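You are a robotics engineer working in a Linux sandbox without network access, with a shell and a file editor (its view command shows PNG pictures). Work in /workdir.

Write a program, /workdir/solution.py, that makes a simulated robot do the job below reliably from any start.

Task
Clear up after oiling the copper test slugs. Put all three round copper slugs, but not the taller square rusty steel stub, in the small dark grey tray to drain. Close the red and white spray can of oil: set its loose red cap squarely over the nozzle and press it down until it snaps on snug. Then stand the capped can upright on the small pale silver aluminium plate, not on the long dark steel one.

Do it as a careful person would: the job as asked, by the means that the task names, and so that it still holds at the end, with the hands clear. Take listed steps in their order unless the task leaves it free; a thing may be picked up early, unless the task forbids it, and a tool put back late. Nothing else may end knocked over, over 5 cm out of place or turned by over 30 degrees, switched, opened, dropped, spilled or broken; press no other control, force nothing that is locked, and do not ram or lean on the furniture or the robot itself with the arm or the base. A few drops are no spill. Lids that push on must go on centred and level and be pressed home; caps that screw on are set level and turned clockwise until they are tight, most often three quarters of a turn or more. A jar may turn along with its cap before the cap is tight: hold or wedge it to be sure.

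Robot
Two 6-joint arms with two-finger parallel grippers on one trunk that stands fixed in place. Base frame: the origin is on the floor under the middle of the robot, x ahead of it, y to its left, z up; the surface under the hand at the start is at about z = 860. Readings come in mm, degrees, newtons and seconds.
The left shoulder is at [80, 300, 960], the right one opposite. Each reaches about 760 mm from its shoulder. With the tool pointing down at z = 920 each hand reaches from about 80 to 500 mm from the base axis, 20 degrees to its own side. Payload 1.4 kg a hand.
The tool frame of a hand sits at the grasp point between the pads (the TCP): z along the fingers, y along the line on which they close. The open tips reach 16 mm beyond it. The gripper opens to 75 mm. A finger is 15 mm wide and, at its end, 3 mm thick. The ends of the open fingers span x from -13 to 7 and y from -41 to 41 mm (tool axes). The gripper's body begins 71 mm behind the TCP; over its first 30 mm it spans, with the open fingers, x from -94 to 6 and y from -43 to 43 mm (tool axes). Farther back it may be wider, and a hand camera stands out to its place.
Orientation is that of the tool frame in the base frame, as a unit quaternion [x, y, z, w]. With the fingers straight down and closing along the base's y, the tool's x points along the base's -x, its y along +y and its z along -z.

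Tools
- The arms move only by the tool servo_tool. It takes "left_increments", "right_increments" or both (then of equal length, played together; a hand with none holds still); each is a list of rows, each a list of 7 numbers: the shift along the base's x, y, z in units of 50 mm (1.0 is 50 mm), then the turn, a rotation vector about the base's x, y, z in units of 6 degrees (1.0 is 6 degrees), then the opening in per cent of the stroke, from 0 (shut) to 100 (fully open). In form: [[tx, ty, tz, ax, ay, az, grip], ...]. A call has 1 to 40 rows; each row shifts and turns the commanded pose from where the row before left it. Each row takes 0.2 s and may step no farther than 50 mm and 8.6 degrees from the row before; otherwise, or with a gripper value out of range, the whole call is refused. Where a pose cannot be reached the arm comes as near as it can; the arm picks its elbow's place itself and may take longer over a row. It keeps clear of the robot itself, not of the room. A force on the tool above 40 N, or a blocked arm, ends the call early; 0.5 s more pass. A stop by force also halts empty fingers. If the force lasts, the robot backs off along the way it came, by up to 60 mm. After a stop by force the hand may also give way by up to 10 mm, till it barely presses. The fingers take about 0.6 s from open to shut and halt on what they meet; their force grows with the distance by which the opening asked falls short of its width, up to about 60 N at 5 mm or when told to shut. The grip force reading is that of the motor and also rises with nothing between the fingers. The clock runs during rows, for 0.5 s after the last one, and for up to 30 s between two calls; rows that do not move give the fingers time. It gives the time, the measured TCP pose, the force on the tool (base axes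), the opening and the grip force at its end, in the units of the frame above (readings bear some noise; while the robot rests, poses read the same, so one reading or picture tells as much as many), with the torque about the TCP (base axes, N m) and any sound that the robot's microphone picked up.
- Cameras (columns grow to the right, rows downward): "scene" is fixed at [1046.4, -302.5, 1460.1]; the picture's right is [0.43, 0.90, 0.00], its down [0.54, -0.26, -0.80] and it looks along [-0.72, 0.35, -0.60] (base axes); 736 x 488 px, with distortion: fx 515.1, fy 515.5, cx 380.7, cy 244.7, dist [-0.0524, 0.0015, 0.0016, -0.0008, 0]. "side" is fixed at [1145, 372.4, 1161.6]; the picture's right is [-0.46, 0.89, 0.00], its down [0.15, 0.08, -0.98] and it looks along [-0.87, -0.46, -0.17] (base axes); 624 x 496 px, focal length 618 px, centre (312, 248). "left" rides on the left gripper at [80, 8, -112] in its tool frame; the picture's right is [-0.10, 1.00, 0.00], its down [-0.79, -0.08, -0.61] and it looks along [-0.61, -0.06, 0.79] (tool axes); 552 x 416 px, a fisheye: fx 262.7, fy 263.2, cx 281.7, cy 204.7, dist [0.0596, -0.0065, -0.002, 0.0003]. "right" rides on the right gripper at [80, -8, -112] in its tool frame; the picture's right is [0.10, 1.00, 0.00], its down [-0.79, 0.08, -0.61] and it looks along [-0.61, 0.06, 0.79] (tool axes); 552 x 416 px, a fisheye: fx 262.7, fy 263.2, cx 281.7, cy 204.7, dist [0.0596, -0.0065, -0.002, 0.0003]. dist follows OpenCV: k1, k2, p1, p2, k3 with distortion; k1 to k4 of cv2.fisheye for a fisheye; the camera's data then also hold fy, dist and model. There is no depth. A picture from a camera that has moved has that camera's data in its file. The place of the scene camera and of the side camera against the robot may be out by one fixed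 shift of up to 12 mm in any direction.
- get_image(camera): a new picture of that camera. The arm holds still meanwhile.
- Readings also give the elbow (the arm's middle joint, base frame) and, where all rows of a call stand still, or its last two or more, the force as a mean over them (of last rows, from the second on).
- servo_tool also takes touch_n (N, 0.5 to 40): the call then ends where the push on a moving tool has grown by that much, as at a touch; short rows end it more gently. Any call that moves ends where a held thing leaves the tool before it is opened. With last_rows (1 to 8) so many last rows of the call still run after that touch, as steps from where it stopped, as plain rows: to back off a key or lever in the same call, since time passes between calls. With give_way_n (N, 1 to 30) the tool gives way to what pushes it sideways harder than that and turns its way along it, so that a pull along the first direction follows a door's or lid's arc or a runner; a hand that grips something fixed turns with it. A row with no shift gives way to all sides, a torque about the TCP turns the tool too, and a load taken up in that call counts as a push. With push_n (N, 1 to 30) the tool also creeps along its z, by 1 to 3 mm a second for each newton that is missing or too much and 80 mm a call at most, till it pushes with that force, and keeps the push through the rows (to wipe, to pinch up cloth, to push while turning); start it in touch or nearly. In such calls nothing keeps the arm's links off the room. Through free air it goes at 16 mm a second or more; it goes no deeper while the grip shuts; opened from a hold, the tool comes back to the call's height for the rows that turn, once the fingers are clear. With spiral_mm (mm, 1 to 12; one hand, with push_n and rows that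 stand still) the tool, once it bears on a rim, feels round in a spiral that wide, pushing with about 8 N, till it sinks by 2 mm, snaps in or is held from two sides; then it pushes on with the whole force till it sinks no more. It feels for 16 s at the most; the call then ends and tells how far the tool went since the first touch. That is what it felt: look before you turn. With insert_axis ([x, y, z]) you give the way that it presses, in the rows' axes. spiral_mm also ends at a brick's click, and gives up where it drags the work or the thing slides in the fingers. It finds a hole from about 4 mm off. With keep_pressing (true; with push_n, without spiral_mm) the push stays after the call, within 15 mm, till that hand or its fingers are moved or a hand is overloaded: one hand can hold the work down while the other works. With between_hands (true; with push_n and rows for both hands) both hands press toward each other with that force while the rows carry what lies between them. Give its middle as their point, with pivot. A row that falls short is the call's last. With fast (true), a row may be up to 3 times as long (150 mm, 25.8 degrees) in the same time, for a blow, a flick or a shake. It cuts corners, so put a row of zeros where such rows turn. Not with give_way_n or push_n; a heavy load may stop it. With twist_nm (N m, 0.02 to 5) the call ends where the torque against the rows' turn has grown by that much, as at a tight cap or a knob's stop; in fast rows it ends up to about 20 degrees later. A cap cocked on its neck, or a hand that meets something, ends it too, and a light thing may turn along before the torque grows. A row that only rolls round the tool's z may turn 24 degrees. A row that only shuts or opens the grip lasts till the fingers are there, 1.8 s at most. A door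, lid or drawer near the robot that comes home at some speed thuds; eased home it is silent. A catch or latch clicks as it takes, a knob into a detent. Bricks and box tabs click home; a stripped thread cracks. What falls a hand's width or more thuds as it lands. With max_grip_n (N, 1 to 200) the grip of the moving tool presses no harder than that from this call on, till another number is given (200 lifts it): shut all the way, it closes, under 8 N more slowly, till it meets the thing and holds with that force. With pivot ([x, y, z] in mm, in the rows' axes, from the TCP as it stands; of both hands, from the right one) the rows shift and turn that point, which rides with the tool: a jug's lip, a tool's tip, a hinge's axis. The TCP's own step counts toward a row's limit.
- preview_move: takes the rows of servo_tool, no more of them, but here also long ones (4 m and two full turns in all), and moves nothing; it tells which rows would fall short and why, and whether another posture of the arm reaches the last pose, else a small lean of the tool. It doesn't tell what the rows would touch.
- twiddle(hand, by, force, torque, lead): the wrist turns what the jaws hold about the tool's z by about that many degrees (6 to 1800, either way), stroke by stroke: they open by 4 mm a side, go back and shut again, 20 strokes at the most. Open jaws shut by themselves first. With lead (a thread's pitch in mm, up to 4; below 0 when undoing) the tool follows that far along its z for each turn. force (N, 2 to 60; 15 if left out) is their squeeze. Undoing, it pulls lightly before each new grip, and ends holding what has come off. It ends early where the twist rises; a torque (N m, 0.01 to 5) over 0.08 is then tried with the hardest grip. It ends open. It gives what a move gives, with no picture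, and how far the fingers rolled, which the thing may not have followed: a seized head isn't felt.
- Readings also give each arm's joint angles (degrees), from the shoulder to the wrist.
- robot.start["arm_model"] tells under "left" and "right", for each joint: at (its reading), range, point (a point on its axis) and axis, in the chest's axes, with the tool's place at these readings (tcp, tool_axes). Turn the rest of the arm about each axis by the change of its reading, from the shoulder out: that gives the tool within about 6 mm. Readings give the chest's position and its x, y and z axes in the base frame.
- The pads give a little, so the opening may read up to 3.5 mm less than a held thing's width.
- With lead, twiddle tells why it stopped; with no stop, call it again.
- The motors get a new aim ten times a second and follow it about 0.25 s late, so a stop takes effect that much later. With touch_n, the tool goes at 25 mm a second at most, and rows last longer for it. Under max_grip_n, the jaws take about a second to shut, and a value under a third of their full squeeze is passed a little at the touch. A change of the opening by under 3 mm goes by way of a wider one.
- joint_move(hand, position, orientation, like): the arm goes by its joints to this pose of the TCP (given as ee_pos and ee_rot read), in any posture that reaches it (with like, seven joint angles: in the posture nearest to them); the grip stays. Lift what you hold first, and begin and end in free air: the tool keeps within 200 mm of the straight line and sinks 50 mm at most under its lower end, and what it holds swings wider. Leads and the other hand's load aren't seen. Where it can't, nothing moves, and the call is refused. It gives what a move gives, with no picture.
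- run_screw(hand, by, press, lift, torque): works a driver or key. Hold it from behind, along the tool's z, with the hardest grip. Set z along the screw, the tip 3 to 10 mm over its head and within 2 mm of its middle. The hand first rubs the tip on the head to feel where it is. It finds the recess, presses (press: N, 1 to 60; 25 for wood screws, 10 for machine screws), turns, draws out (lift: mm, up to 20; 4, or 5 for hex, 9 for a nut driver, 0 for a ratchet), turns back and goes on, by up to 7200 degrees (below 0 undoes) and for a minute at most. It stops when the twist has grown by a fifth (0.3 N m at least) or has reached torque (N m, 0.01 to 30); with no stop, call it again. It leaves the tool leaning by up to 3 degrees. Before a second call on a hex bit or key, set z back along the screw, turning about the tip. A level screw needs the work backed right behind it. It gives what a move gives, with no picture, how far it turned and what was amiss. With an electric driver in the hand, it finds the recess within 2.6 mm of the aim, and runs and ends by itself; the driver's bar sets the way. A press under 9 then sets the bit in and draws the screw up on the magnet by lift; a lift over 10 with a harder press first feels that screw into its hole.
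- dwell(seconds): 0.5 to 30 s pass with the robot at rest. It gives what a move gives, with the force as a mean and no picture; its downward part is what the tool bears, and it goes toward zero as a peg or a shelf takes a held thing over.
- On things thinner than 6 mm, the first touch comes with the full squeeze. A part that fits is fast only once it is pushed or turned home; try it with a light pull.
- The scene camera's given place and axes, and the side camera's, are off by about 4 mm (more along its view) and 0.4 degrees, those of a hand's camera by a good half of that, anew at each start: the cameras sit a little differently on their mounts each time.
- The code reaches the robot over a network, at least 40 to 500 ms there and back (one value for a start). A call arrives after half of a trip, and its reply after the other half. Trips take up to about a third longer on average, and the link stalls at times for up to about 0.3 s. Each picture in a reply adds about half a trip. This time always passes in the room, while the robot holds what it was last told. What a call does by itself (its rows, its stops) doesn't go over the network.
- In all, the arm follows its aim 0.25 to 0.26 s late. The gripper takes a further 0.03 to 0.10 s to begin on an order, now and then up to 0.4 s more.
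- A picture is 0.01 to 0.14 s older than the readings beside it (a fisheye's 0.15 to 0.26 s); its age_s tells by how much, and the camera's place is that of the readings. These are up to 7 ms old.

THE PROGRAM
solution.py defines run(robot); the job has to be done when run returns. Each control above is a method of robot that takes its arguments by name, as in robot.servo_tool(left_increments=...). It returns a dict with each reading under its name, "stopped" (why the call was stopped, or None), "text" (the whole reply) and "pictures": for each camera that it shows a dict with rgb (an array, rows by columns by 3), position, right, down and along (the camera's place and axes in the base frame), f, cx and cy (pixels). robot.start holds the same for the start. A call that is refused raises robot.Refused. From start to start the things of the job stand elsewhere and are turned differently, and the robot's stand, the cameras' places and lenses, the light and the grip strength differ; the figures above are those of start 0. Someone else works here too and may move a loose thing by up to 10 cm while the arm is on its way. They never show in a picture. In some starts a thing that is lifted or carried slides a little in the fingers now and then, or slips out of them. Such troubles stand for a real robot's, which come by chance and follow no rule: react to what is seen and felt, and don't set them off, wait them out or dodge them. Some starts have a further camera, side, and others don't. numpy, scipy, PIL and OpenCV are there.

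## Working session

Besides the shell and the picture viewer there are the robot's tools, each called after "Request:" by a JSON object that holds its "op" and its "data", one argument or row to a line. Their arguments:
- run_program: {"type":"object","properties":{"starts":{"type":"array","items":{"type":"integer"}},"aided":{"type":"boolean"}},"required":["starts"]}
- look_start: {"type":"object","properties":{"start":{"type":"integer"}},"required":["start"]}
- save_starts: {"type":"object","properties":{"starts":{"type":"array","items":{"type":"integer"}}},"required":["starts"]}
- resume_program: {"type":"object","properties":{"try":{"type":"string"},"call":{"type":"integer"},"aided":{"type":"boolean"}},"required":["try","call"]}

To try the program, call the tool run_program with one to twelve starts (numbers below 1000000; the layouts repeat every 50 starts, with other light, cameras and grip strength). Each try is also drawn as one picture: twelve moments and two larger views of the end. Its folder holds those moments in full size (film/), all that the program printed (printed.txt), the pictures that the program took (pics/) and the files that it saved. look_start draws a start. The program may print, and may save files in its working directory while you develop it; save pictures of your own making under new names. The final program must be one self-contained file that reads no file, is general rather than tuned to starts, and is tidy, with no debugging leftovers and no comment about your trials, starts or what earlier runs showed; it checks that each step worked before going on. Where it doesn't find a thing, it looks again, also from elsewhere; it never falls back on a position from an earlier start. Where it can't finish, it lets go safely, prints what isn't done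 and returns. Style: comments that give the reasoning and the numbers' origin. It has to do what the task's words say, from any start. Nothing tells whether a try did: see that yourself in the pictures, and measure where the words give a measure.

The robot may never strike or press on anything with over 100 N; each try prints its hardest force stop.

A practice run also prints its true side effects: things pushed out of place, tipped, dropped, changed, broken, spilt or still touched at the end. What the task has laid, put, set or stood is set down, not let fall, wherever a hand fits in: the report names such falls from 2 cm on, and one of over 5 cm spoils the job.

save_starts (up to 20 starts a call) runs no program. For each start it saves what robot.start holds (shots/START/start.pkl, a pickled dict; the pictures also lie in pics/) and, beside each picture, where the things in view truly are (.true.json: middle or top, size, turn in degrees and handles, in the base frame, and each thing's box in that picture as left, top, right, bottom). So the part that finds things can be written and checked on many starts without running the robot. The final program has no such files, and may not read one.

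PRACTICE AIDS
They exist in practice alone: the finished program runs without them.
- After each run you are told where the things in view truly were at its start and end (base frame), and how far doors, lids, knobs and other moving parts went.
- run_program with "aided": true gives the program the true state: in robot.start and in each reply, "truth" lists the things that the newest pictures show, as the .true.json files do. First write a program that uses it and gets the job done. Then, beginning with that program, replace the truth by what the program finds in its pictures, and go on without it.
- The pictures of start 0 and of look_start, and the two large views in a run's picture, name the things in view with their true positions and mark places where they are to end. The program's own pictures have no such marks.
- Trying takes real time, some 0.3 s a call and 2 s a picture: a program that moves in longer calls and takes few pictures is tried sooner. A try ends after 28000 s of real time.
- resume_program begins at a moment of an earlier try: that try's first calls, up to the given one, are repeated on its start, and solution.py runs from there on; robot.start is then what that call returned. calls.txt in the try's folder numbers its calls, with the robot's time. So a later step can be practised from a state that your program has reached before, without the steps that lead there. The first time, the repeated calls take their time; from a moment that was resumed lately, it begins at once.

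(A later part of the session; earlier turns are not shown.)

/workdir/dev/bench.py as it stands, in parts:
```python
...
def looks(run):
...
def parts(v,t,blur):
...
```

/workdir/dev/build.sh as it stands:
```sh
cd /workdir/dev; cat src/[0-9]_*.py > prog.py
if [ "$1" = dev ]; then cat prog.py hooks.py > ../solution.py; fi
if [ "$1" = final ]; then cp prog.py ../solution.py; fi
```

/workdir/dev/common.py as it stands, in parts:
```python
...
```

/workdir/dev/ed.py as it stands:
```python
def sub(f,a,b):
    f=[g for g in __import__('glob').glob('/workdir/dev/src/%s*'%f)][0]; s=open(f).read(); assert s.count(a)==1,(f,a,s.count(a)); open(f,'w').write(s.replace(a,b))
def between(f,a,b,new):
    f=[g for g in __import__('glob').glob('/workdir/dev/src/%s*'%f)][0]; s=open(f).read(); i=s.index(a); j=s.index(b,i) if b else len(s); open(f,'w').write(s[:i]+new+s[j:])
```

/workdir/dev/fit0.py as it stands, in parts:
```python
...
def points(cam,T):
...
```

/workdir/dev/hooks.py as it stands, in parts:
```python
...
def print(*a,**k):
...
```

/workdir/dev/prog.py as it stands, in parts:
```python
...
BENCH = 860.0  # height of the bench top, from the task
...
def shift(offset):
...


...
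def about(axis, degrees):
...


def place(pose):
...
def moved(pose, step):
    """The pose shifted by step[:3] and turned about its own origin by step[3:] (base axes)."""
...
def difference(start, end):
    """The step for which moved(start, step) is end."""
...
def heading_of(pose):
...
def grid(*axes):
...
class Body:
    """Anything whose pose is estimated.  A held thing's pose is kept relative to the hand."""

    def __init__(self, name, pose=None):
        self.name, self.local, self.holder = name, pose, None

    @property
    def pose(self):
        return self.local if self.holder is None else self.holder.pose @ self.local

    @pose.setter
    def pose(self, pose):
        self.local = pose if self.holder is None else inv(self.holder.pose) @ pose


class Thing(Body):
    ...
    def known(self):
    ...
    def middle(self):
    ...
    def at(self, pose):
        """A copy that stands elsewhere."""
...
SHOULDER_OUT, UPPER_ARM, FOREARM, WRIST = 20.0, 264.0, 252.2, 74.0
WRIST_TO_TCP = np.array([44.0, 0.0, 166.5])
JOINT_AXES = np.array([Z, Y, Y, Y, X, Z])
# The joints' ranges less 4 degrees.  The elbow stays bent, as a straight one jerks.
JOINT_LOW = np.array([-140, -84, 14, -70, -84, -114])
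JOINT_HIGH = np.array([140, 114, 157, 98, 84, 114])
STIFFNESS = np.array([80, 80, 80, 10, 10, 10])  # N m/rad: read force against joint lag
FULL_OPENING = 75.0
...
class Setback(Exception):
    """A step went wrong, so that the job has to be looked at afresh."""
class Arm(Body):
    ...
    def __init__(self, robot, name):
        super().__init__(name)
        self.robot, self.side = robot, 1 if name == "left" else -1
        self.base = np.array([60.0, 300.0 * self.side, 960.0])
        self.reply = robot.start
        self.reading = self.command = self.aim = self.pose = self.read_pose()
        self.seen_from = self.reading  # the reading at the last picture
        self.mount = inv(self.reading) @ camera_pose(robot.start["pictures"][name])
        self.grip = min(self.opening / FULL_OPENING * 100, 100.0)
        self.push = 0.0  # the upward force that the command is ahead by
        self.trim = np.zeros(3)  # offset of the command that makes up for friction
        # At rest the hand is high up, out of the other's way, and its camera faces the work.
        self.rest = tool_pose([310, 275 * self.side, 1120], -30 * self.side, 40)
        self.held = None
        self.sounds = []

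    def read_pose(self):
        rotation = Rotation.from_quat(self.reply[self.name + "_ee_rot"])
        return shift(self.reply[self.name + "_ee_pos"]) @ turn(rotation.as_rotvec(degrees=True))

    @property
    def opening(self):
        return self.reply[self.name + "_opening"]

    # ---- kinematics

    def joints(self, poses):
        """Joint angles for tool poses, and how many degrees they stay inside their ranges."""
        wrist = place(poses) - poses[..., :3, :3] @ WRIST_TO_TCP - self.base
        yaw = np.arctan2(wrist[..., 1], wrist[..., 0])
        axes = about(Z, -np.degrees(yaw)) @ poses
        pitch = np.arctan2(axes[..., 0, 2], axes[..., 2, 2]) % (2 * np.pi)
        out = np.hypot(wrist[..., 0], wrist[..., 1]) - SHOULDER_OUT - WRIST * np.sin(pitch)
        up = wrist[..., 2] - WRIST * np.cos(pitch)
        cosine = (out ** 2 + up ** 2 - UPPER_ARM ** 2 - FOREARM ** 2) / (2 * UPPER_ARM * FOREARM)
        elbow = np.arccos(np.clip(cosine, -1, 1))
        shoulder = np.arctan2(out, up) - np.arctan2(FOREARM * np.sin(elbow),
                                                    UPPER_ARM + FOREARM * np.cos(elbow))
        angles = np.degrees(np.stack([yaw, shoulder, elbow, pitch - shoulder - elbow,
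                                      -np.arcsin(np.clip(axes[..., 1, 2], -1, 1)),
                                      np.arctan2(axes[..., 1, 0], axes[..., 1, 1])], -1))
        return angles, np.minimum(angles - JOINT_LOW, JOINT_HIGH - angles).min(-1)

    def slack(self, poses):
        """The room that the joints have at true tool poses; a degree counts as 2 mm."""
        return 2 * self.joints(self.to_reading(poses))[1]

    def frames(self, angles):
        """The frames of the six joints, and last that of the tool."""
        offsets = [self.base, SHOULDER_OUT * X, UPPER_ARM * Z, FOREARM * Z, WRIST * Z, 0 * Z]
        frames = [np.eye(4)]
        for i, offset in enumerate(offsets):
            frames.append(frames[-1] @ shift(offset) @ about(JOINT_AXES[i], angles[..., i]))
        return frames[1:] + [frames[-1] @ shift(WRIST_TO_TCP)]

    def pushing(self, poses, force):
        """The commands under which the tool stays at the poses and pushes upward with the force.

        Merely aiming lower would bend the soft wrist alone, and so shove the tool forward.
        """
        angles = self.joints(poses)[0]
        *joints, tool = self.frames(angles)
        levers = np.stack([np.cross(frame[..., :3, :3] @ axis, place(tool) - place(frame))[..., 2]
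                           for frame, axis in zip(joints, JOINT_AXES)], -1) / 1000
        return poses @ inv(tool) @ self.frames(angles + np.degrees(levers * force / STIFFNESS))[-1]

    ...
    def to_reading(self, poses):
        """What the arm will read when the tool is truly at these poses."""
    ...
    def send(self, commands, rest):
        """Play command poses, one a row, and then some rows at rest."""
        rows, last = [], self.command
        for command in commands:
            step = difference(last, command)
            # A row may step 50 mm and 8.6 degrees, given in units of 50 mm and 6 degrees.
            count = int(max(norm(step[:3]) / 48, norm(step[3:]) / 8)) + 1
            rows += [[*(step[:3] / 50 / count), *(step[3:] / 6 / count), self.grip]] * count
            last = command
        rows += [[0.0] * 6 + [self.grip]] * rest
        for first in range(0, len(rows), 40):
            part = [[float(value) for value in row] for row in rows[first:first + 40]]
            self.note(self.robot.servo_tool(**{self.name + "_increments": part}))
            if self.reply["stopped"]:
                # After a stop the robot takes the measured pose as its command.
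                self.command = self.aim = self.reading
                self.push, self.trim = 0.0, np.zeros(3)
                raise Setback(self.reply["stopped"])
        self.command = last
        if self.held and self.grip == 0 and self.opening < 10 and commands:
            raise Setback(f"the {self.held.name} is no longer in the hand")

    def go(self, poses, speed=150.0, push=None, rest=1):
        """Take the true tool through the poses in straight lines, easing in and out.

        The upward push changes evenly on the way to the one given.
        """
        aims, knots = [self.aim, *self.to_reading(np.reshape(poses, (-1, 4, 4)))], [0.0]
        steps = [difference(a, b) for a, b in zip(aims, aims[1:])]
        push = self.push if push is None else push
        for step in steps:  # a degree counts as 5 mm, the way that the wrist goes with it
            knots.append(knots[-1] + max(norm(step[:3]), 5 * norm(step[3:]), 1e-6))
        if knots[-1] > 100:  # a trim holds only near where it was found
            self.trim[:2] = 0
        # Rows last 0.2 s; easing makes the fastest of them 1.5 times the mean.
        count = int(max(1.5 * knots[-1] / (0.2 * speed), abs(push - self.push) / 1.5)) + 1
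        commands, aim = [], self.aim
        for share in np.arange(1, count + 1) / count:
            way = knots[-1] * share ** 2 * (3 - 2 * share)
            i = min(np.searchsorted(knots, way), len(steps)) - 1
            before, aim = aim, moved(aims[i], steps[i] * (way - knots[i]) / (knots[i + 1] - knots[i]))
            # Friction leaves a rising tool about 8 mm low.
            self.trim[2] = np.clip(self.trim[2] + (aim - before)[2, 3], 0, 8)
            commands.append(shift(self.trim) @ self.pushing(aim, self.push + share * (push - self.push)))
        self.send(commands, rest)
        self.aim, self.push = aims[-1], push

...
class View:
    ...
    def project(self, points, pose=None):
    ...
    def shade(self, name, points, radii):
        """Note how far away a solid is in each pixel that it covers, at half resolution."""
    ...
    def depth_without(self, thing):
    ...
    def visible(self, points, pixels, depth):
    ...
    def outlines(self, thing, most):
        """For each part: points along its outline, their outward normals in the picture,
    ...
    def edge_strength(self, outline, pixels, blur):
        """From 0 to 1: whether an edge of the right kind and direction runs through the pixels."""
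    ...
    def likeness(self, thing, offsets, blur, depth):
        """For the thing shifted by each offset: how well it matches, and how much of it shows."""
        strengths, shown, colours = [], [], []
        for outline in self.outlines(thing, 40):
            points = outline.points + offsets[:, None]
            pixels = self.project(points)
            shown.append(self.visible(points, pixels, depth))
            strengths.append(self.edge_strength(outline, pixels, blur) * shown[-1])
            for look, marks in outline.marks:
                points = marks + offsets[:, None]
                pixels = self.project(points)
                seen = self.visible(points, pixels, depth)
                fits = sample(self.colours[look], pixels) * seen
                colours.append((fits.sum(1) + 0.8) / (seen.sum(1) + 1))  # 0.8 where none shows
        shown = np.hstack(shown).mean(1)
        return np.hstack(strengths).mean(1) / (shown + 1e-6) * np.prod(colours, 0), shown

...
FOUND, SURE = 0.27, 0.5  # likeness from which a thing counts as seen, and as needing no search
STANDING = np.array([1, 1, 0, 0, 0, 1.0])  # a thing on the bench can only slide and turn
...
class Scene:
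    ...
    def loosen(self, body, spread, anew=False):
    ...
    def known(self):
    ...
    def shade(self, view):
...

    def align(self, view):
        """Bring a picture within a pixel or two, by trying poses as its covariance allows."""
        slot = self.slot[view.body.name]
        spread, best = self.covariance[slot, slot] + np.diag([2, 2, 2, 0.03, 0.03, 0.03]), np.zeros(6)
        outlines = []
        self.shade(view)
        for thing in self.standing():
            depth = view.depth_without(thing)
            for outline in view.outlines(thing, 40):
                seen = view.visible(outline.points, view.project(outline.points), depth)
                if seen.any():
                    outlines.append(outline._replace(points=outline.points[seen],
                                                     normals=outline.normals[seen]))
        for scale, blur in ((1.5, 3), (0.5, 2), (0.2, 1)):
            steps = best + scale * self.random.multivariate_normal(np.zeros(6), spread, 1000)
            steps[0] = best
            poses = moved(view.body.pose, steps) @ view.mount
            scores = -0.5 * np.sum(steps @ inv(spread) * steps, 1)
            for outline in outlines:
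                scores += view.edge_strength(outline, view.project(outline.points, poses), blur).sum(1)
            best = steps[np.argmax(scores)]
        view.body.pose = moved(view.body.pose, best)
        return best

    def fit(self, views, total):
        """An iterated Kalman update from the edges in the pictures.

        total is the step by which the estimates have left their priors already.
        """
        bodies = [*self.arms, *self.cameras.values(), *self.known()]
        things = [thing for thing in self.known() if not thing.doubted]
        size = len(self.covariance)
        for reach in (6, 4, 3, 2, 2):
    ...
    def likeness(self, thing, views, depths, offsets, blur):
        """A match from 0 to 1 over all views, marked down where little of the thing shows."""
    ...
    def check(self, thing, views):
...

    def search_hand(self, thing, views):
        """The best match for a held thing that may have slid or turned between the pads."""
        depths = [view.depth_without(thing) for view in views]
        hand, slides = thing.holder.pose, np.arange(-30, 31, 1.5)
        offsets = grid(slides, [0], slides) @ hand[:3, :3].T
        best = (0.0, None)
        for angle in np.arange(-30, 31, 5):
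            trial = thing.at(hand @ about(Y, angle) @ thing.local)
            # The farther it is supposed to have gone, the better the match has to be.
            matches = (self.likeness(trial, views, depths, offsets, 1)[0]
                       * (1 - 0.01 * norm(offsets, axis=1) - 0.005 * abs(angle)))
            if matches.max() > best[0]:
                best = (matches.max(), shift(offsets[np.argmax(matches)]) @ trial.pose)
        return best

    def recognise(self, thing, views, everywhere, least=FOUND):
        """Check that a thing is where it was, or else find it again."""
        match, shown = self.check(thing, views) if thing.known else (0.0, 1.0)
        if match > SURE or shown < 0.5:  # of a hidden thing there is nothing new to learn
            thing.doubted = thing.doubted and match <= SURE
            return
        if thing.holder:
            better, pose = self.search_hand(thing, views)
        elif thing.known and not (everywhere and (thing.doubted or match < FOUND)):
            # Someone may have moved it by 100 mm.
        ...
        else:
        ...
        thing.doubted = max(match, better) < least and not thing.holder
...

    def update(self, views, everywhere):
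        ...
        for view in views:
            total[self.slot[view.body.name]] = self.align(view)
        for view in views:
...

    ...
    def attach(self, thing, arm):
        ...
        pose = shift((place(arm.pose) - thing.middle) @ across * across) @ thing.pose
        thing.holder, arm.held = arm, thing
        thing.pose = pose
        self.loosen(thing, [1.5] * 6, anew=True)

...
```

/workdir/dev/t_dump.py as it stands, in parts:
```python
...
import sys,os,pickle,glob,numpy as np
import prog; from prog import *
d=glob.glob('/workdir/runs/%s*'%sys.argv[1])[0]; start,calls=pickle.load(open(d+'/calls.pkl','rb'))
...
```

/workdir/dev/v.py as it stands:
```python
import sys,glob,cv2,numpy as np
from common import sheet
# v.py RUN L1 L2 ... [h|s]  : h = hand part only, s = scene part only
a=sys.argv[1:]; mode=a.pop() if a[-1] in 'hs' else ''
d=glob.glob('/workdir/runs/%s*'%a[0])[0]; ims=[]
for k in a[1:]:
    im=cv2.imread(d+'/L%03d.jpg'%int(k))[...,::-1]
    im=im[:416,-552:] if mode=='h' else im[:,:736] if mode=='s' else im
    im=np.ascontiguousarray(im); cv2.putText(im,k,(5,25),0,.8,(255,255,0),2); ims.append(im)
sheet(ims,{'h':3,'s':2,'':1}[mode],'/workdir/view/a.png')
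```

View /workdir/view/a.png

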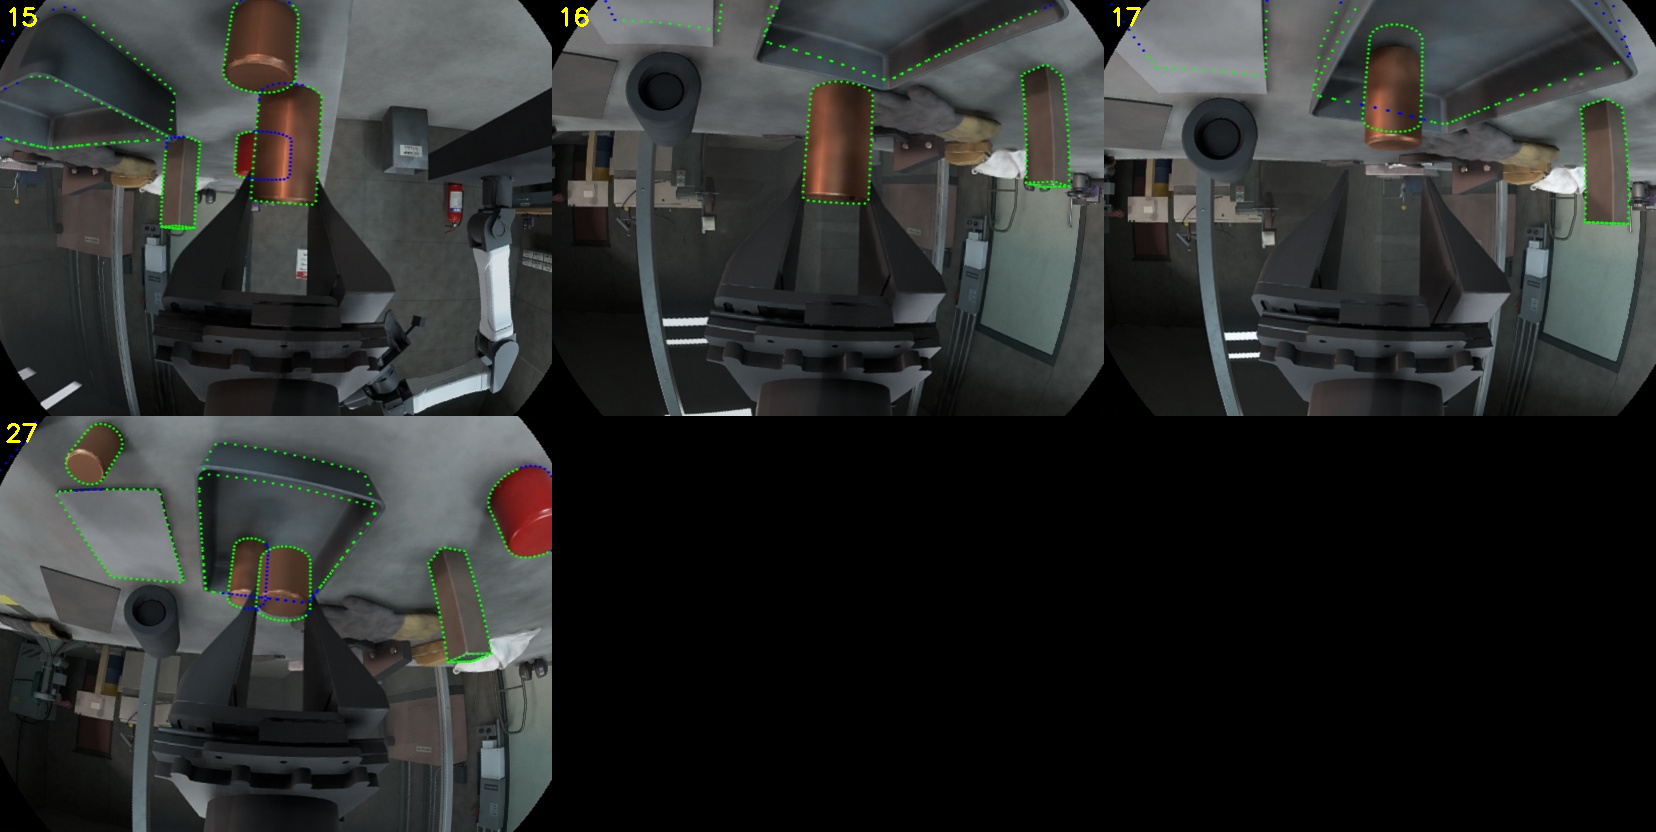

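```bash
cd /workdir/dev; sleep 200; cat /tmp/d_*.txt; ls /tmp/dump_*; pgrep -fa t_dump
```

```text
Planning anew: the tall slug has been moved.
Setback: the first small slug can't be put in its place with this hold.
All done.
Setback: the can is not to be seen where it was.
Setback: the can is not to be seen where it was.
Setback: the can is not to be seen where it was.
Setback: the can is not to be seen where it was.
Setback: the can is not to be seen where it was.
Setback: the can is not to be seen where it was.
Setback: the can is not to be seen where it was.
Setback: the can is not to be seen where it was.
Setback: the can is not to be seen where it was.
Setback: the can is not to be seen where it was.
Not done: the can not on the aluminium plate.
Planning anew: the second small slug has been moved.
Setback: stopped in row 7 (right hand): the held thing left the tool; the commanded pose is now the measured one.
The second small slug has slipped out of the right hand.
Setback: the second small slug is no longer in the hand.
Setback: stopped in row 1 (right hand): the held thing left the tool; the commanded pose is now the measured one.
The second small slug has slipped out of the right hand.
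Setback: stopped in row 2 (left hand): the force on the tool passed its limit at 40 N (the readings are from after the stop); the commanded pose is now the measured one.
All done.
/tmp/dump_011_start1.pkl
/tmp/dump_011_start3.pkl
/tmp/dump_011_start5.pkl
/tmp/dump_011_start6.pkl
/tmp/dump_011_start7.pkl
/tmp/dump_011_start8.pkl
/tmp/dump_012_start16.pkl
/tmp/dump_012_start30.pkl
/tmp/dump_012_start39.pkl
4404 timeout 550 python t_dump.py 012_start4 9999
```

```bash
cd /workdir/dev; export OMP_NUM_THREADS=1 OPENBLAS_NUM_THREADS=1; grep -n "can?" ../runs/012_start30/log.txt | cut -c1-120 | head -4; cat > t_c30.py <<'E'
from bench import *
for k,sc,views in looks('012_start30'):
    m,sh=sc.check(sc.can,views)
    if m<0.45: print(k,'%.2f %.2f'%(m,sh),' | '.join(parts(v,sc.can,1+(v.body in sc.arms)) for v in views[:2]))
E
python t_c30.py | head -12
```

```text
102:  L41 c208 t356 can?:0.20 tal:0.77 fir:0.00 sec:0.76[-3,-1,1] tra:0.55 stu:0.47[0,3,0] pla:0.74 0.5s
113:  L46 c227 t378 can?:0.18 tal:0.77 fir:0.00 sec:0.76[-2,-1,1] tra:0.55 stu:0.48[0,3,0] pla:0.76 0.5s
124:  L51 c247 t401 can?:0.16 tal:0.78 fir:0.00 sec:0.75[-2,-1,1] tra:0.55 stu:0.47[1,2,0] pla:0.78 0.8s
135:  L56 c267 t425 can?:0.19 tal:0.77 fir:0.00 sec:0.76[-2,-1,1] tra:0.53 stu:0.48[1,2,0] pla:0.78 0.9s
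14 0.00 0.00 label e0.00(0.0) red c0.80 label c0.80 | label e0.00(0.0) red c0.80 label c0.80
15 0.00 0.00 label e0.00(0.0) red c0.80 label c0.80 | label e0.00(0.0) red c0.80 label c0.80
41 0.20 0.96 label e0.00(0.0) red c0.80 label c0.80 red e0.88(0.4) red c0.80 | label e0.62(0.8) red c0.80 label c0.68 red e0.25(0.8) red c0.64
46 0.18 0.96 label e0.00(0.0) red c0.80 label c0.80 red e0.88(0.4) red c0.80 | label e0.53(0.8) red c0.80 label c0.69 red e0.28(0.8) red c0.55
51 0.16 0.96 label e0.00(0.0) red c0.80 label c0.80 red e0.88(0.4) red c0.80 | label e0.47(0.8) red c0.80 label c0.70 red e0.18(0.8) red c0.57
56 0.19 0.96 label e0.00(0.0) red c0.80 label c0.80 red e0.88(0.3) red c0.80 | label e0.71(0.8) red c0.80 label c0.74 red e0.26(0.8) red c0.52
61 0.19 0.98 label e0.00(0.0) red c0.80 label c0.80 red e0.88(0.4) red c0.80 | label e0.70(0.8) red c0.80 label c0.71 red e0.27(0.8) red c0.53
66 0.18 0.96 label e0.00(0.0) red c0.80 label c0.80 red e0.88(0.4) red c0.80 | label e0.49(0.8) red c0.80 label c0.67 red e0.32(0.8) red c0.63
71 0.14 0.96 label e0.00(0.0) red c0.80 label c0.80 red e0.88(0.4) red c0.80 | label e0.38(0.8) red c0.80 label c0.69 red e0.13(0.8) red c0.56
76 0.21 0.96 label e0.00(0.0) red c0.80 label c0.80 red e0.88(0.4) red c0.80 | label e0.69(0.8) red c0.80 label c0.71 red e0.29(0.8) red c0.59
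81 0.18 0.95 label e0.00(0.0) red c0.80 label c0.80 red e0.88(0.4) red c0.80 | label e0.48(0.8) red c0.80 label c0.65 red e0.26(0.8) red c0.65
86 0.20 0.99 label e0.00(0.0) red c0.80 label c0.80 red e0.88(0.4) red c0.80 | label e0.69(0.8) red c0.80 label c0.73 red e0.28(0.8) red c0.54
```

```bash
cd /workdir/dev; python v.py 012_start30 41
```

```text
(no output)
```

View /workdir/view/a.png

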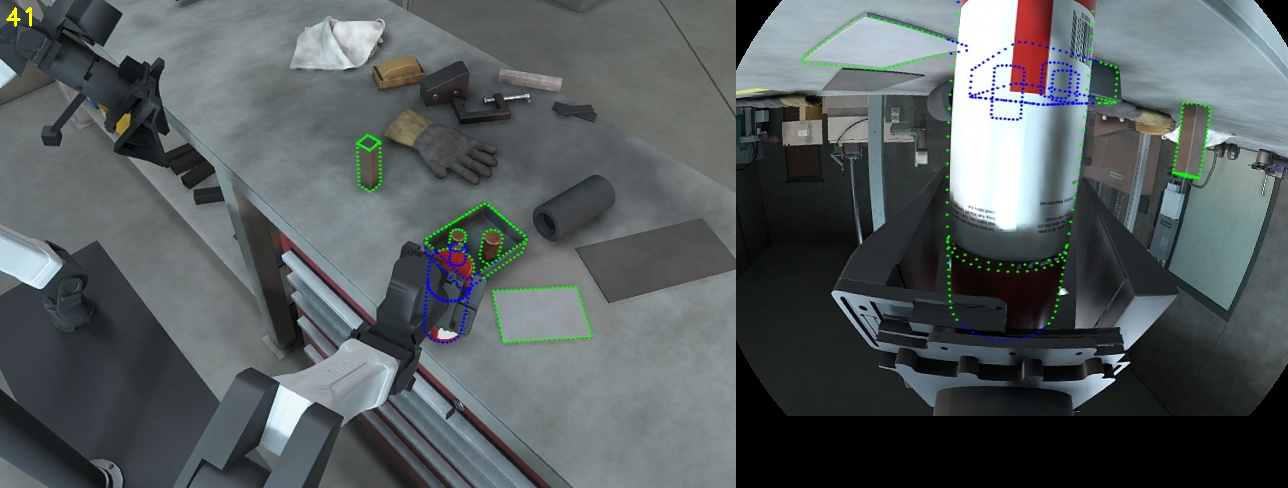

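```bash
cd /workdir/dev; export OMP_NUM_THREADS=1 OPENBLAS_NUM_THREADS=1; cat /tmp/d_012_start4.txt; ls /tmp/dump_012*; cat > t_al.py <<'E'
"""Perturbs the hand in dumped looks and counts how often update() does not come back."""
from bench import *
import sys,time
rng=np.random.default_rng(1); N=0; bad=[]; T=0
for run in sys.argv[1].split(','):
    prev=None
    for k,sc,views in looks(run):
        if len(views)!=2: continue
        a=views[1].body; far=prev is None or norm(place(prev)-place(a.pose))>90; prev=a.pose
        if not far: continue
        a.held=next((t for t in sc.things if t.holder is a),None)
        keep=[(b,b.local) for b in [*sc.arms,*sc.cameras.values(),*sc.things]]; good=a.pose; res=[]
        for trial in range(3):
            for b,l in keep: b.local=l; b.doubted=False
            sc.covariance[:]=0
            for t in sc.things: sc.loosen(t,[2]*6 if t.holder else STANDING*0.7)
            for c in sc.cameras.values(): sc.loosen(c,[.7]*3+[.05]*3)
            s=np.repeat([0.7+20/2.5,0.25+20/17],3); sc.loosen(a,s)
            a.pose=moved(good,s*0.8*rng.normal(size=6))
            sc.recognise=lambda *a,**k:None
            t0=time.process_time(); sc.update(views,False); T+=time.process_time()-t0; N+=1
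            res.append(norm(place(a.pose)-place(good)))
        for b,l in keep: b.local=l
        if max(res)>5: bad.append(sum(r>5 for r in res)); print(run,k,'held' if a.held else '',np.round(res))
print(N,'trials',sum(bad),'bad',T/N,'s')
E
python t_al.py 012_start39,012_start16,011_start3 > /tmp/a1.txt & python t_al.py 011_start6,011_start7,011_start8,012_start30 > /tmp/a2.txt; wait; cat /tmp/a1.txt /tmp/a2.txt
```

```text
/tmp/dump_012_start16.pkl
/tmp/dump_012_start30.pkl
/tmp/dump_012_start39.pkl
012_start39 16 held [ 6.  5. 16.]
90 trials 3 bad 0.27351647436666643 s
011_start7 26 held [12.  0.  0.]
011_start7 35 held [ 3.  2. 21.]
011_start8 26 held [6. 1. 0.]
012_start30 7 held [7. 7. 7.]
117 trials 6 bad 0.26423564370085445 s
```

```bash
cd /workdir/dev; export OMP_NUM_THREADS=1 OPENBLAS_NUM_THREADS=1; sed 's/import prog; from prog import/from prog_012 import/' t_dump.py > /tmp/t_dump012.py; cp /tmp/t_dump012.py t_dump012.py; (nohup python t_dump012.py 012_start4 9999 > /tmp/d_012_start4.txt 2>&1 &) ; python - <<'E'
from ed import *
between('4','    def align(self, view):','    def fit(self',
'''    def align(self, body, views):
        """Bring the body's picture within a pixel or two, by trying poses as its covariance allows.

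        What a hand holds moves with it, so the other pictures of that thing count as well.
        """
        slot, sights = self.slot[body.name], []
        spread = self.covariance[slot, slot] + np.diag([2, 2, 2, 0.03, 0.03, 0.03])
        for view in views:
            self.shade(view)
            for thing in self.known():
                if (view.body is body) != (thing.holder is body):
                    depth = view.depth_without(thing)
                    for outline in view.outlines(thing, 40):
                        seen = view.visible(outline.points, view.project(outline.points), depth)
                        if seen.any():
                            sights.append((view, outline._replace(points=outline.points[seen],
                                                                  normals=outline.normals[seen])))
        # A tray's rim is easily taken for the edge of its floor, so many guesses are improved
        # side by side before one of them wins.
        guesses = np.zeros((1500, 6))
        for scale, blur, keep in ((1.2, 3, 50), (0.45, 2, 15), (0.25, 1.5, 4), (0.1, 1, 1)):
            noise = self.random.multivariate_normal(np.zeros(6), spread, 1500)
            steps = np.repeat(guesses, 1500 // len(guesses), 0) + scale * noise
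            poses = moved(body.pose, steps)
            scores = -0.5 * np.sum(steps @ inv(spread) * steps, 1)
            for view, outline in sights:
                eyes = poses @ view.mount if view.body is body else body.pose @ inv(poses) @ view.pose
                scores += view.edge_strength(outline, view.project(outline.points, eyes), blur).sum(1)
            steps, scores = steps.reshape(len(guesses), -1, 6), scores.reshape(len(guesses), -1)
            best = np.argsort(-scores.max(1))[:keep]
            guesses = steps[best, scores[best].argmax(1)]
        body.pose = moved(body.pose, guesses[0])
        return guesses[0]

''')
sub('4',"total[self.slot[view.body.name]] = self.align(view)","total[self.slot[view.body.name]] = self.align(view.body, views)")
E
sh build.sh;  python t_al.py 012_start39,012_start16,011_start3,011_start6,011_start7,011_start8,012_start30
```

```text
012_start39 16 held [ 7. 17. 10.]
011_start7 35 held [2. 1. 8.]
207 trials 4 bad 0.4537888406618357 s
```

```bash
cd /workdir/dev; export OMP_NUM_THREADS=1 OPENBLAS_NUM_THREADS=1; cat > t_al2.py <<'E'
from bench import *
import sys,time
rng=np.random.default_rng(1)
for k,sc,views in looks(sys.argv[1]):
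    if k!=int(sys.argv[2]): continue
    a=views[1].body
    a.held=next((t for t in sc.things if t.holder is a),None)
    keep=[(b,b.local) for b in [*sc.arms,*sc.cameras.values(),*sc.things]]; good=moved(a.pose,eval(sys.argv[3]))
    for trial in range(12):
        for b,l in keep: b.local=l; b.doubted=False
        sc.covariance[:]=0
        for t in sc.things: sc.loosen(t,[2]*6 if t.holder else STANDING*0.7)
        for c in sc.cameras.values(): sc.loosen(c,[.7]*3+[.05]*3)
        s=np.repeat([0.7+20/2.5,0.25+20/17],3); sc.loosen(a,s)
        a.pose=moved(good,s*0.8*rng.normal(size=6))
        sc.recognise=lambda *a,**k:None
        sc.update(views,False)
        print(difference(a.reading,a.pose),[round(sc.check(t,views[1:])[0],2) for t in (sc.tray,sc.plate,sc.stub)])
    break
E
python t_al2.py 012_start39 16 "[-2,-2,-17,4.3,-1.5,0]"
```

```text
[-9.3  -4.12  5.77 -1.07 -4.2   0.81] [np.float64(0.45), np.float64(0.41), np.float64(0.48)]
[-9.59 -4.03  5.64 -1.04 -4.33  0.75] [np.float64(0.46), np.float64(0.41), np.float64(0.48)]
[-9.89 -4.4   5.69 -0.99 -4.37  0.73] [np.float64(0.45), np.float64(0.41), np.float64(0.48)]
[-7.65 -2.42  8.22 -1.72 -2.58  0.58] [np.float64(0.41), np.float64(0.41), np.float64(0.5)]
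[-10.    -4.47   5.72  -0.99  -4.38   0.72] [np.float64(0.44), np.float64(0.41), np.float64(0.48)]
[-9.13 -4.74  5.71 -0.93 -4.23  0.89] [np.float64(0.43), np.float64(0.41), np.float64(0.49)]
[-10.11  -4.31   5.61  -0.99  -4.47   0.69] [np.float64(0.45), np.float64(0.41), np.float64(0.48)]
[-9.77 -4.4   5.71 -1.   -4.35  0.74] [np.float64(0.45), np.float64(0.41), np.float64(0.48)]
[-5.06 -1.27 10.5  -2.29 -0.75  0.64] [np.float64(0.49), np.float64(0.41), np.float64(0.53)]
[-9.82 -4.43  5.64 -0.97 -4.4   0.75] [np.float64(0.44), np.float64(0.41), np.float64(0.48)]
[-9.54 -3.98  5.67 -1.07 -4.3   0.75] [np.float64(0.46), np.float64(0.41), np.float64(0.48)]
[-9.46 -4.14  5.7  -1.03 -4.27  0.78] [np.float64(0.46), np.float64(0.41), np.float64(0.48)]
```

```bash
cd /workdir/dev; python s.py 01 10 | sed 's/.*grasp dz//'; grep -n "PRINT\|!!" ../runs/012_start4/log.txt | cut -c1-200; grep -B8 "can't be put" ../runs/012_start16/log.txt | cut -c1-250
```

```text
 0.3 2.1 4. 2.4 -0.8
 -0.5 1.5 3.9 7.3 -4.2
 5.6 5.8 4.6 6.8 8.2 7.9 -1.4 0.1 -0.5 -0. -1.7 -1.1
 3. 4.9 3.8 5.1 6.1 -4.5
 2.1 5.9 -28.8 -12.
 2.9 0.8 7.7 5.4 -4.1
 6.1 3.9 9.2 3.5 4.2
 7.6 7.2 6.1 6.4 4.8 -2.9
 2.7 3. 3.5 4.5 5.9 -0.8
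 2.5 4.5 8.3 1.4 7.6 2.4 5.6 -2.8
 1.3 0.3 2.1 2.4 10.5
 0. -0.4 7.4 8.7 8.7 6.8 1.8 5.3 -6.1
 -1.8 7.3 2.4 -6.4 6.6 13.2 3.1 0.7 3.4 5.9 7.9 -0.6
 3.2 1.6 1.6 4.3 -2.2
21:PRINT Planning anew: the can has been moved.
49:PRINT Setback: the second small slug can't be put in its place with this hold.
73:PRINT Setback: the second small slug can't be put in its place with this hold.
169:  !! c333 snap None push -8.0 opening 64.0
189:PRINT All done.
      at [601.4 130.5 914.4] lag [-0.8  0.5 -9.6  0.8  1.  -0.4] err [ 3.9  0.5 -1.5  1.2  1.1 -0.6] 
  L13 c66 t127 can:0.69 cap:0.80 tal:0.70 fir:0.80 sec:0.66 tra:0.63 stu:0.56 pla:0.67[0,-3,0] 0.5s
      at [602.8 132.3 919. ] lag [ 0.1  0.3 -5.6  0.3  0.7 -0.4] err [ 3.7  0.2 -0.9  1.3  1.  -0.6] 
  L14 c70 t131 can:0.70 cap:0.79 tal:0.63 fir:0.77 sec:0.70 tra:0.54 stu:0.62 pla:0.67[0,-3,0] 0.4s
      at [616.2 139.6 888.6] lag [ 0.8 -0.1  4.5 -0.3 -0.4 -0. ] err [ 3.   0.2 -0.8  1.1  0.9 -1. ] 
set_opening left 0 -> 28.0 force 53 0.0s
  L15 c75 t136 can:0.64 cap:0.80 tal:0.71 fir*:0.78 sec:0.68 tra:0.63 stu:0.52 pla:0.68[0,-4,0] 0.4s
      at [616.7 141.1 916.7] lag [ 0.5  1.   8.3 -0.1  0.1 -0.2] err [ 3.8  0.6 -1.5  1.1  1.1 -0.8] held [ 9.4 -0.1  6.7] tilt 2.9
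PRINT Setback: the first small slug can't be put in its place with this hold.
```

```bash
cd /workdir/dev; export OMP_NUM_THREADS=1 OPENBLAS_NUM_THREADS=1; python - <<'E'
from ed import *
# 1. colours: the worst one counts
sub('3',"/ (shown + 1e-6) * np.prod(colours, 0), shown","/ (shown + 1e-6) * np.min(colours, 0), shown")
# 3. elbow
sub('2','''# The joints' ranges less 4 degrees.  The elbow stays bent, as a straight one jerks.
JOINT_LOW = np.array([-140, -84, 14, -70, -84, -114])
JOINT_HIGH = np.array([140, 114, 157, 98, 84, 114])
''','''# The joints' ranges less 4 degrees.  A nearly straight elbow jerks, so the wrist stays within
# the span that the arm has with the elbow bent by 20 degrees.
JOINT_LOW = np.array([-140, -84, 0, -70, -84, -114])
JOINT_HIGH = np.array([140, 114, 157, 98, 84, 114])
LONGEST_SPAN = 508.4
''')
between('2','    def joints(self, poses):','    def frames(self',
'''    def joints(self, poses):
        """Joint angles that come nearest to the tool poses, and the room that the joints have left.

        That room is in mm, and a degree counts as 2 mm.
        """
        wrist = place(poses) - poses[..., :3, :3] @ WRIST_TO_TCP - self.base
        yaw = np.arctan2(wrist[..., 1], wrist[..., 0])
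        axes = about(Z, -np.degrees(yaw)) @ poses
        pitch = np.arctan2(axes[..., 0, 2], axes[..., 2, 2]) % (2 * np.pi)
        out = np.hypot(wrist[..., 0], wrist[..., 1]) - SHOULDER_OUT - WRIST * np.sin(pitch)
        up = wrist[..., 2] - WRIST * np.cos(pitch)
        span = np.hypot(out, up)
        squares = np.minimum(span, LONGEST_SPAN) ** 2 - UPPER_ARM ** 2 - FOREARM ** 2
        elbow = np.arccos(np.maximum(squares / (2 * UPPER_ARM * FOREARM), -1))
        shoulder = np.arctan2(out, up) - np.arctan2(FOREARM * np.sin(elbow),
                                                    UPPER_ARM + FOREARM * np.cos(elbow))
        angles = np.degrees(np.stack([yaw, shoulder, elbow, pitch - shoulder - elbow,
                                      -np.arcsin(np.clip(axes[..., 1, 2], -1, 1)),
                                      np.arctan2(axes[..., 1, 0], axes[..., 1, 1])], -1))
        margin = np.minimum(angles - JOINT_LOW, JOINT_HIGH - angles).min(-1)
        return angles, np.minimum(2 * margin, LONGEST_SPAN - span)

    def slack(self, poses):
        """The room that the joints have at true tool poses."""
        return self.joints(self.to_reading(poses))[1]

''')
sub('2',"return poses @ inv(tool) @ self.frames(angles + np.degrees(levers * force / STIFFNESS))[-1]","return self.frames(angles + np.degrees(levers * force / STIFFNESS))[-1]")
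sub('2',"commands.append(shift(self.trim) @ self.pushing(aim, self.push + share * (push - self.push)))",
 "force = self.push + share * (push - self.push)\n            commands.append(self.pushing(shift(self.trim) @ aim, force))")
# 4. slips
sub('2',"        self.held = None\n","        self.held, self.held_width = None, 0.0\n")
sub('2','''        if self.held and self.grip == 0 and self.opening < 10 and commands:
            raise Setback(f"the {self.held.name} is no longer in the hand")
''','''        if self.slipped:
            raise Setback(f"the {self.held.name} has slipped")
''')
sub('2','''    # ---- kinematics
''','''    @property
    def slipped(self):
        """Whether the jaws have closed further since they took hold."""
        return bool(self.held) and self.opening < self.held_width - 4

    # ---- kinematics
''')
sub('4',"        thing.holder, arm.held = arm, thing\n","        thing.holder, thing.doubted = arm, False\n        arm.held, arm.held_width = thing, arm.opening\n")
between('4','    def search_hand(self','    def recognise(self',
'''    def search_hand(self, thing, views):
        """The best match for a held thing that may have slid down or turned between the pads."""
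        depths = [view.depth_without(thing) for view in views]
        hand = thing.holder.pose
        height = thing.middle[2] - thing.rest_height - BENCH
        slides = grid(np.arange(-21, 22, 1.5), [0], np.arange(15, -min(height + 12, 75), -1.5))
        offsets = slides @ about(Z, heading_of(hand))[:3, :3].T
        best = (0.0, None)
        for angle in np.arange(-30, 31, 5):
            trial = thing.at(hand @ about(Y, angle) @ thing.local)
            # The farther it is supposed to have gone, the better the match has to be.
            matches = (self.likeness(trial, views, depths, offsets, 1)[0]
                       * (1 - np.abs(slides) @ [0.01, 0, 0.004] - 0.005 * abs(angle)))
            if matches.max() > best[0]:
                best = (matches.max(), shift(offsets[np.argmax(matches)]) @ trial.pose)
        return best

''')
E
sh build.sh; cat > t_sh.py <<'E'
from bench import *
import sys
for run in sys.argv[1].split(','):
  for k,sc,views in looks(run):
    for t in sc.things:
        if t.holder:
            m,sh=sc.check(t,views)
            if m<0.56:
                b,p=sc.search_hand(t,views); print(run,k,t.name,'op %.0f'%t.holder.opening,'%.2f sh %.2f -> %.2f'%(m,sh,b),difference(t.pose,p).round(0),'!!!' if b>max(m+.12,FOUND) else '')
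E
python t_sh.py 012_start39,012_start16,011_start1,011_start3,011_start6,011_start7,011_start8,012_start30; ls /tmp/dump_012*
```

```text
012_start39 7 second small slug op 28 0.49 sh 1.18 -> 0.57 [ 1.  1. -3.  0.  0.  0.] 
012_start39 38 first small slug op 28 0.50 sh 1.25 -> 0.60 [-3.  3.  2.  0.  0.  0.] 
012_start39 39 first small slug op 28 0.56 sh 1.25 -> 0.58 [-2.  1.  0.  2.  5.  0.] 
012_start39 53 can op 65 0.45 sh 1.70 -> 0.47 [ 0.  0. -2.  0.  0.  0.] 
012_start39 54 can op 65 0.47 sh 1.69 -> 0.50 [3. 0. 0. 0. 0. 0.] 
012_start16 51 can op 64 0.37 sh 1.66 -> 0.37 [0. 0. 0. 0. 0. 0.] 
012_start16 52 can op 64 0.36 sh 1.60 -> 0.36 [1. 0. 0. 0. 0. 0.] 
011_start1 7 second small slug op 28 0.51 sh 1.20 -> 0.62 [-2.  1. -1.  2.  4.  0.] 
011_start1 8 second small slug op 28 0.54 sh 1.20 -> 0.67 [ 3. -1. -3.  0.  0.  0.] !!!
011_start1 49 can op 65 0.39 sh 1.49 -> 0.42 [ 0.  0. -2.  0.  0.  0.] 
011_start1 50 can op 65 0.27 sh 1.57 -> 0.29 [ 0.  0. -2.  0.  0.  0.] 
011_start1 51 can op 65 0.34 sh 1.57 -> 0.36 [ 0.  0. -2.  0.  0.  0.] 
011_start3 9 first small slug op 28 0.52 sh 1.20 -> 0.55 [2. 2. 3. 0. 0. 0.] 
011_start3 45 can op 65 0.52 sh 1.66 -> 0.52 [0. 0. 0. 0. 0. 0.] 
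011_start3 46 can op 65 0.48 sh 1.58 -> 0.48 [0. 0. 0. 0. 0. 0.] 
011_start6 37 can op 65 0.49 sh 1.61 -> 0.49 [0. 0. 0. 0. 0. 0.] 
011_start6 38 can op 65 0.45 sh 1.67 -> 0.45 [0. 0. 0. 0. 0. 0.] 
011_start7 34 can op 65 0.46 sh 1.69 -> 0.46 [0. 0. 0. 0. 0. 0.] 
011_start7 35 can op 65 0.48 sh 1.69 -> 0.48 [ 0.  0. -2.  0.  0.  0.] 
011_start8 41 can op 65 0.47 sh 1.58 -> 0.47 [0. 0. 0. 0. 0. 0.] 
011_start8 42 can op 65 0.49 sh 1.53 -> 0.49 [1. 0. 0. 0. 0. 0.] 
012_start30 20 second small slug op 28 0.53 sh 0.95 -> 0.67 [ 3.  1. -3.  0.  0.  0.] !!!
012_start30 21 second small slug op 28 0.50 sh 0.97 -> 0.70 [ 2.  1. -3. -1.  5.  0.] !!!
/tmp/dump_012_start16.pkl
/tmp/dump_012_start30.pkl
/tmp/dump_012_start39.pkl
/tmp/dump_012_start4.pkl
```

```bash
cd /workdir/dev; export OMP_NUM_THREADS=1 OPENBLAS_NUM_THREADS=1; python t_sh.py 012_start4; sed -n 74,112p ../runs/012_start4/log.txt | grep -n "can\*\|set_op\|next" | cut -c1-200
```

```text
012_start4 7 can op 14 0.07 sh 1.43 -> 0.36 [-18.  -7. -56.  -2.   5.  -0.] !!!
012_start4 8 can op 14 0.09 sh 1.48 -> 0.37 [-13.  -1. -51.  -0.   5.   0.] !!!
012_start4 21 second small slug op 28 0.55 sh 1.15 -> 0.55 [0. 0. 0. 0. 0. 0.] 
012_start4 71 can op 65 0.37 sh 1.51 -> 0.41 [-1. -0.  0.  0.  0.  0.] 
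012_start4 72 can op 65 0.43 sh 1.33 -> 0.46 [0. 0. 2. 0. 0. 0.] 
1:set_opening right 0 -> 28.0 force 60 0.0s
6:set_opening right 38 -> 38.0 force 0 0.0s
11:next_move second small slug right score -7 lean 50 head 29 relay  8.9s
12:set_opening right 43 -> 42.9 force 0 0.0s
19:set_opening right 0 -> 28.0 force 60 0.0s
26:set_opening right 38 -> 38.0 force 0 0.0s
29:next_move first small slug left score -3 lean 45 head -20 relay {'near': array([580.7,  40. , 860. ])} 3.7s
30:set_opening left 43 -> 43.2 force 0 0.0s
37:set_opening left 0 -> 28.0 force 60 0.0s
```

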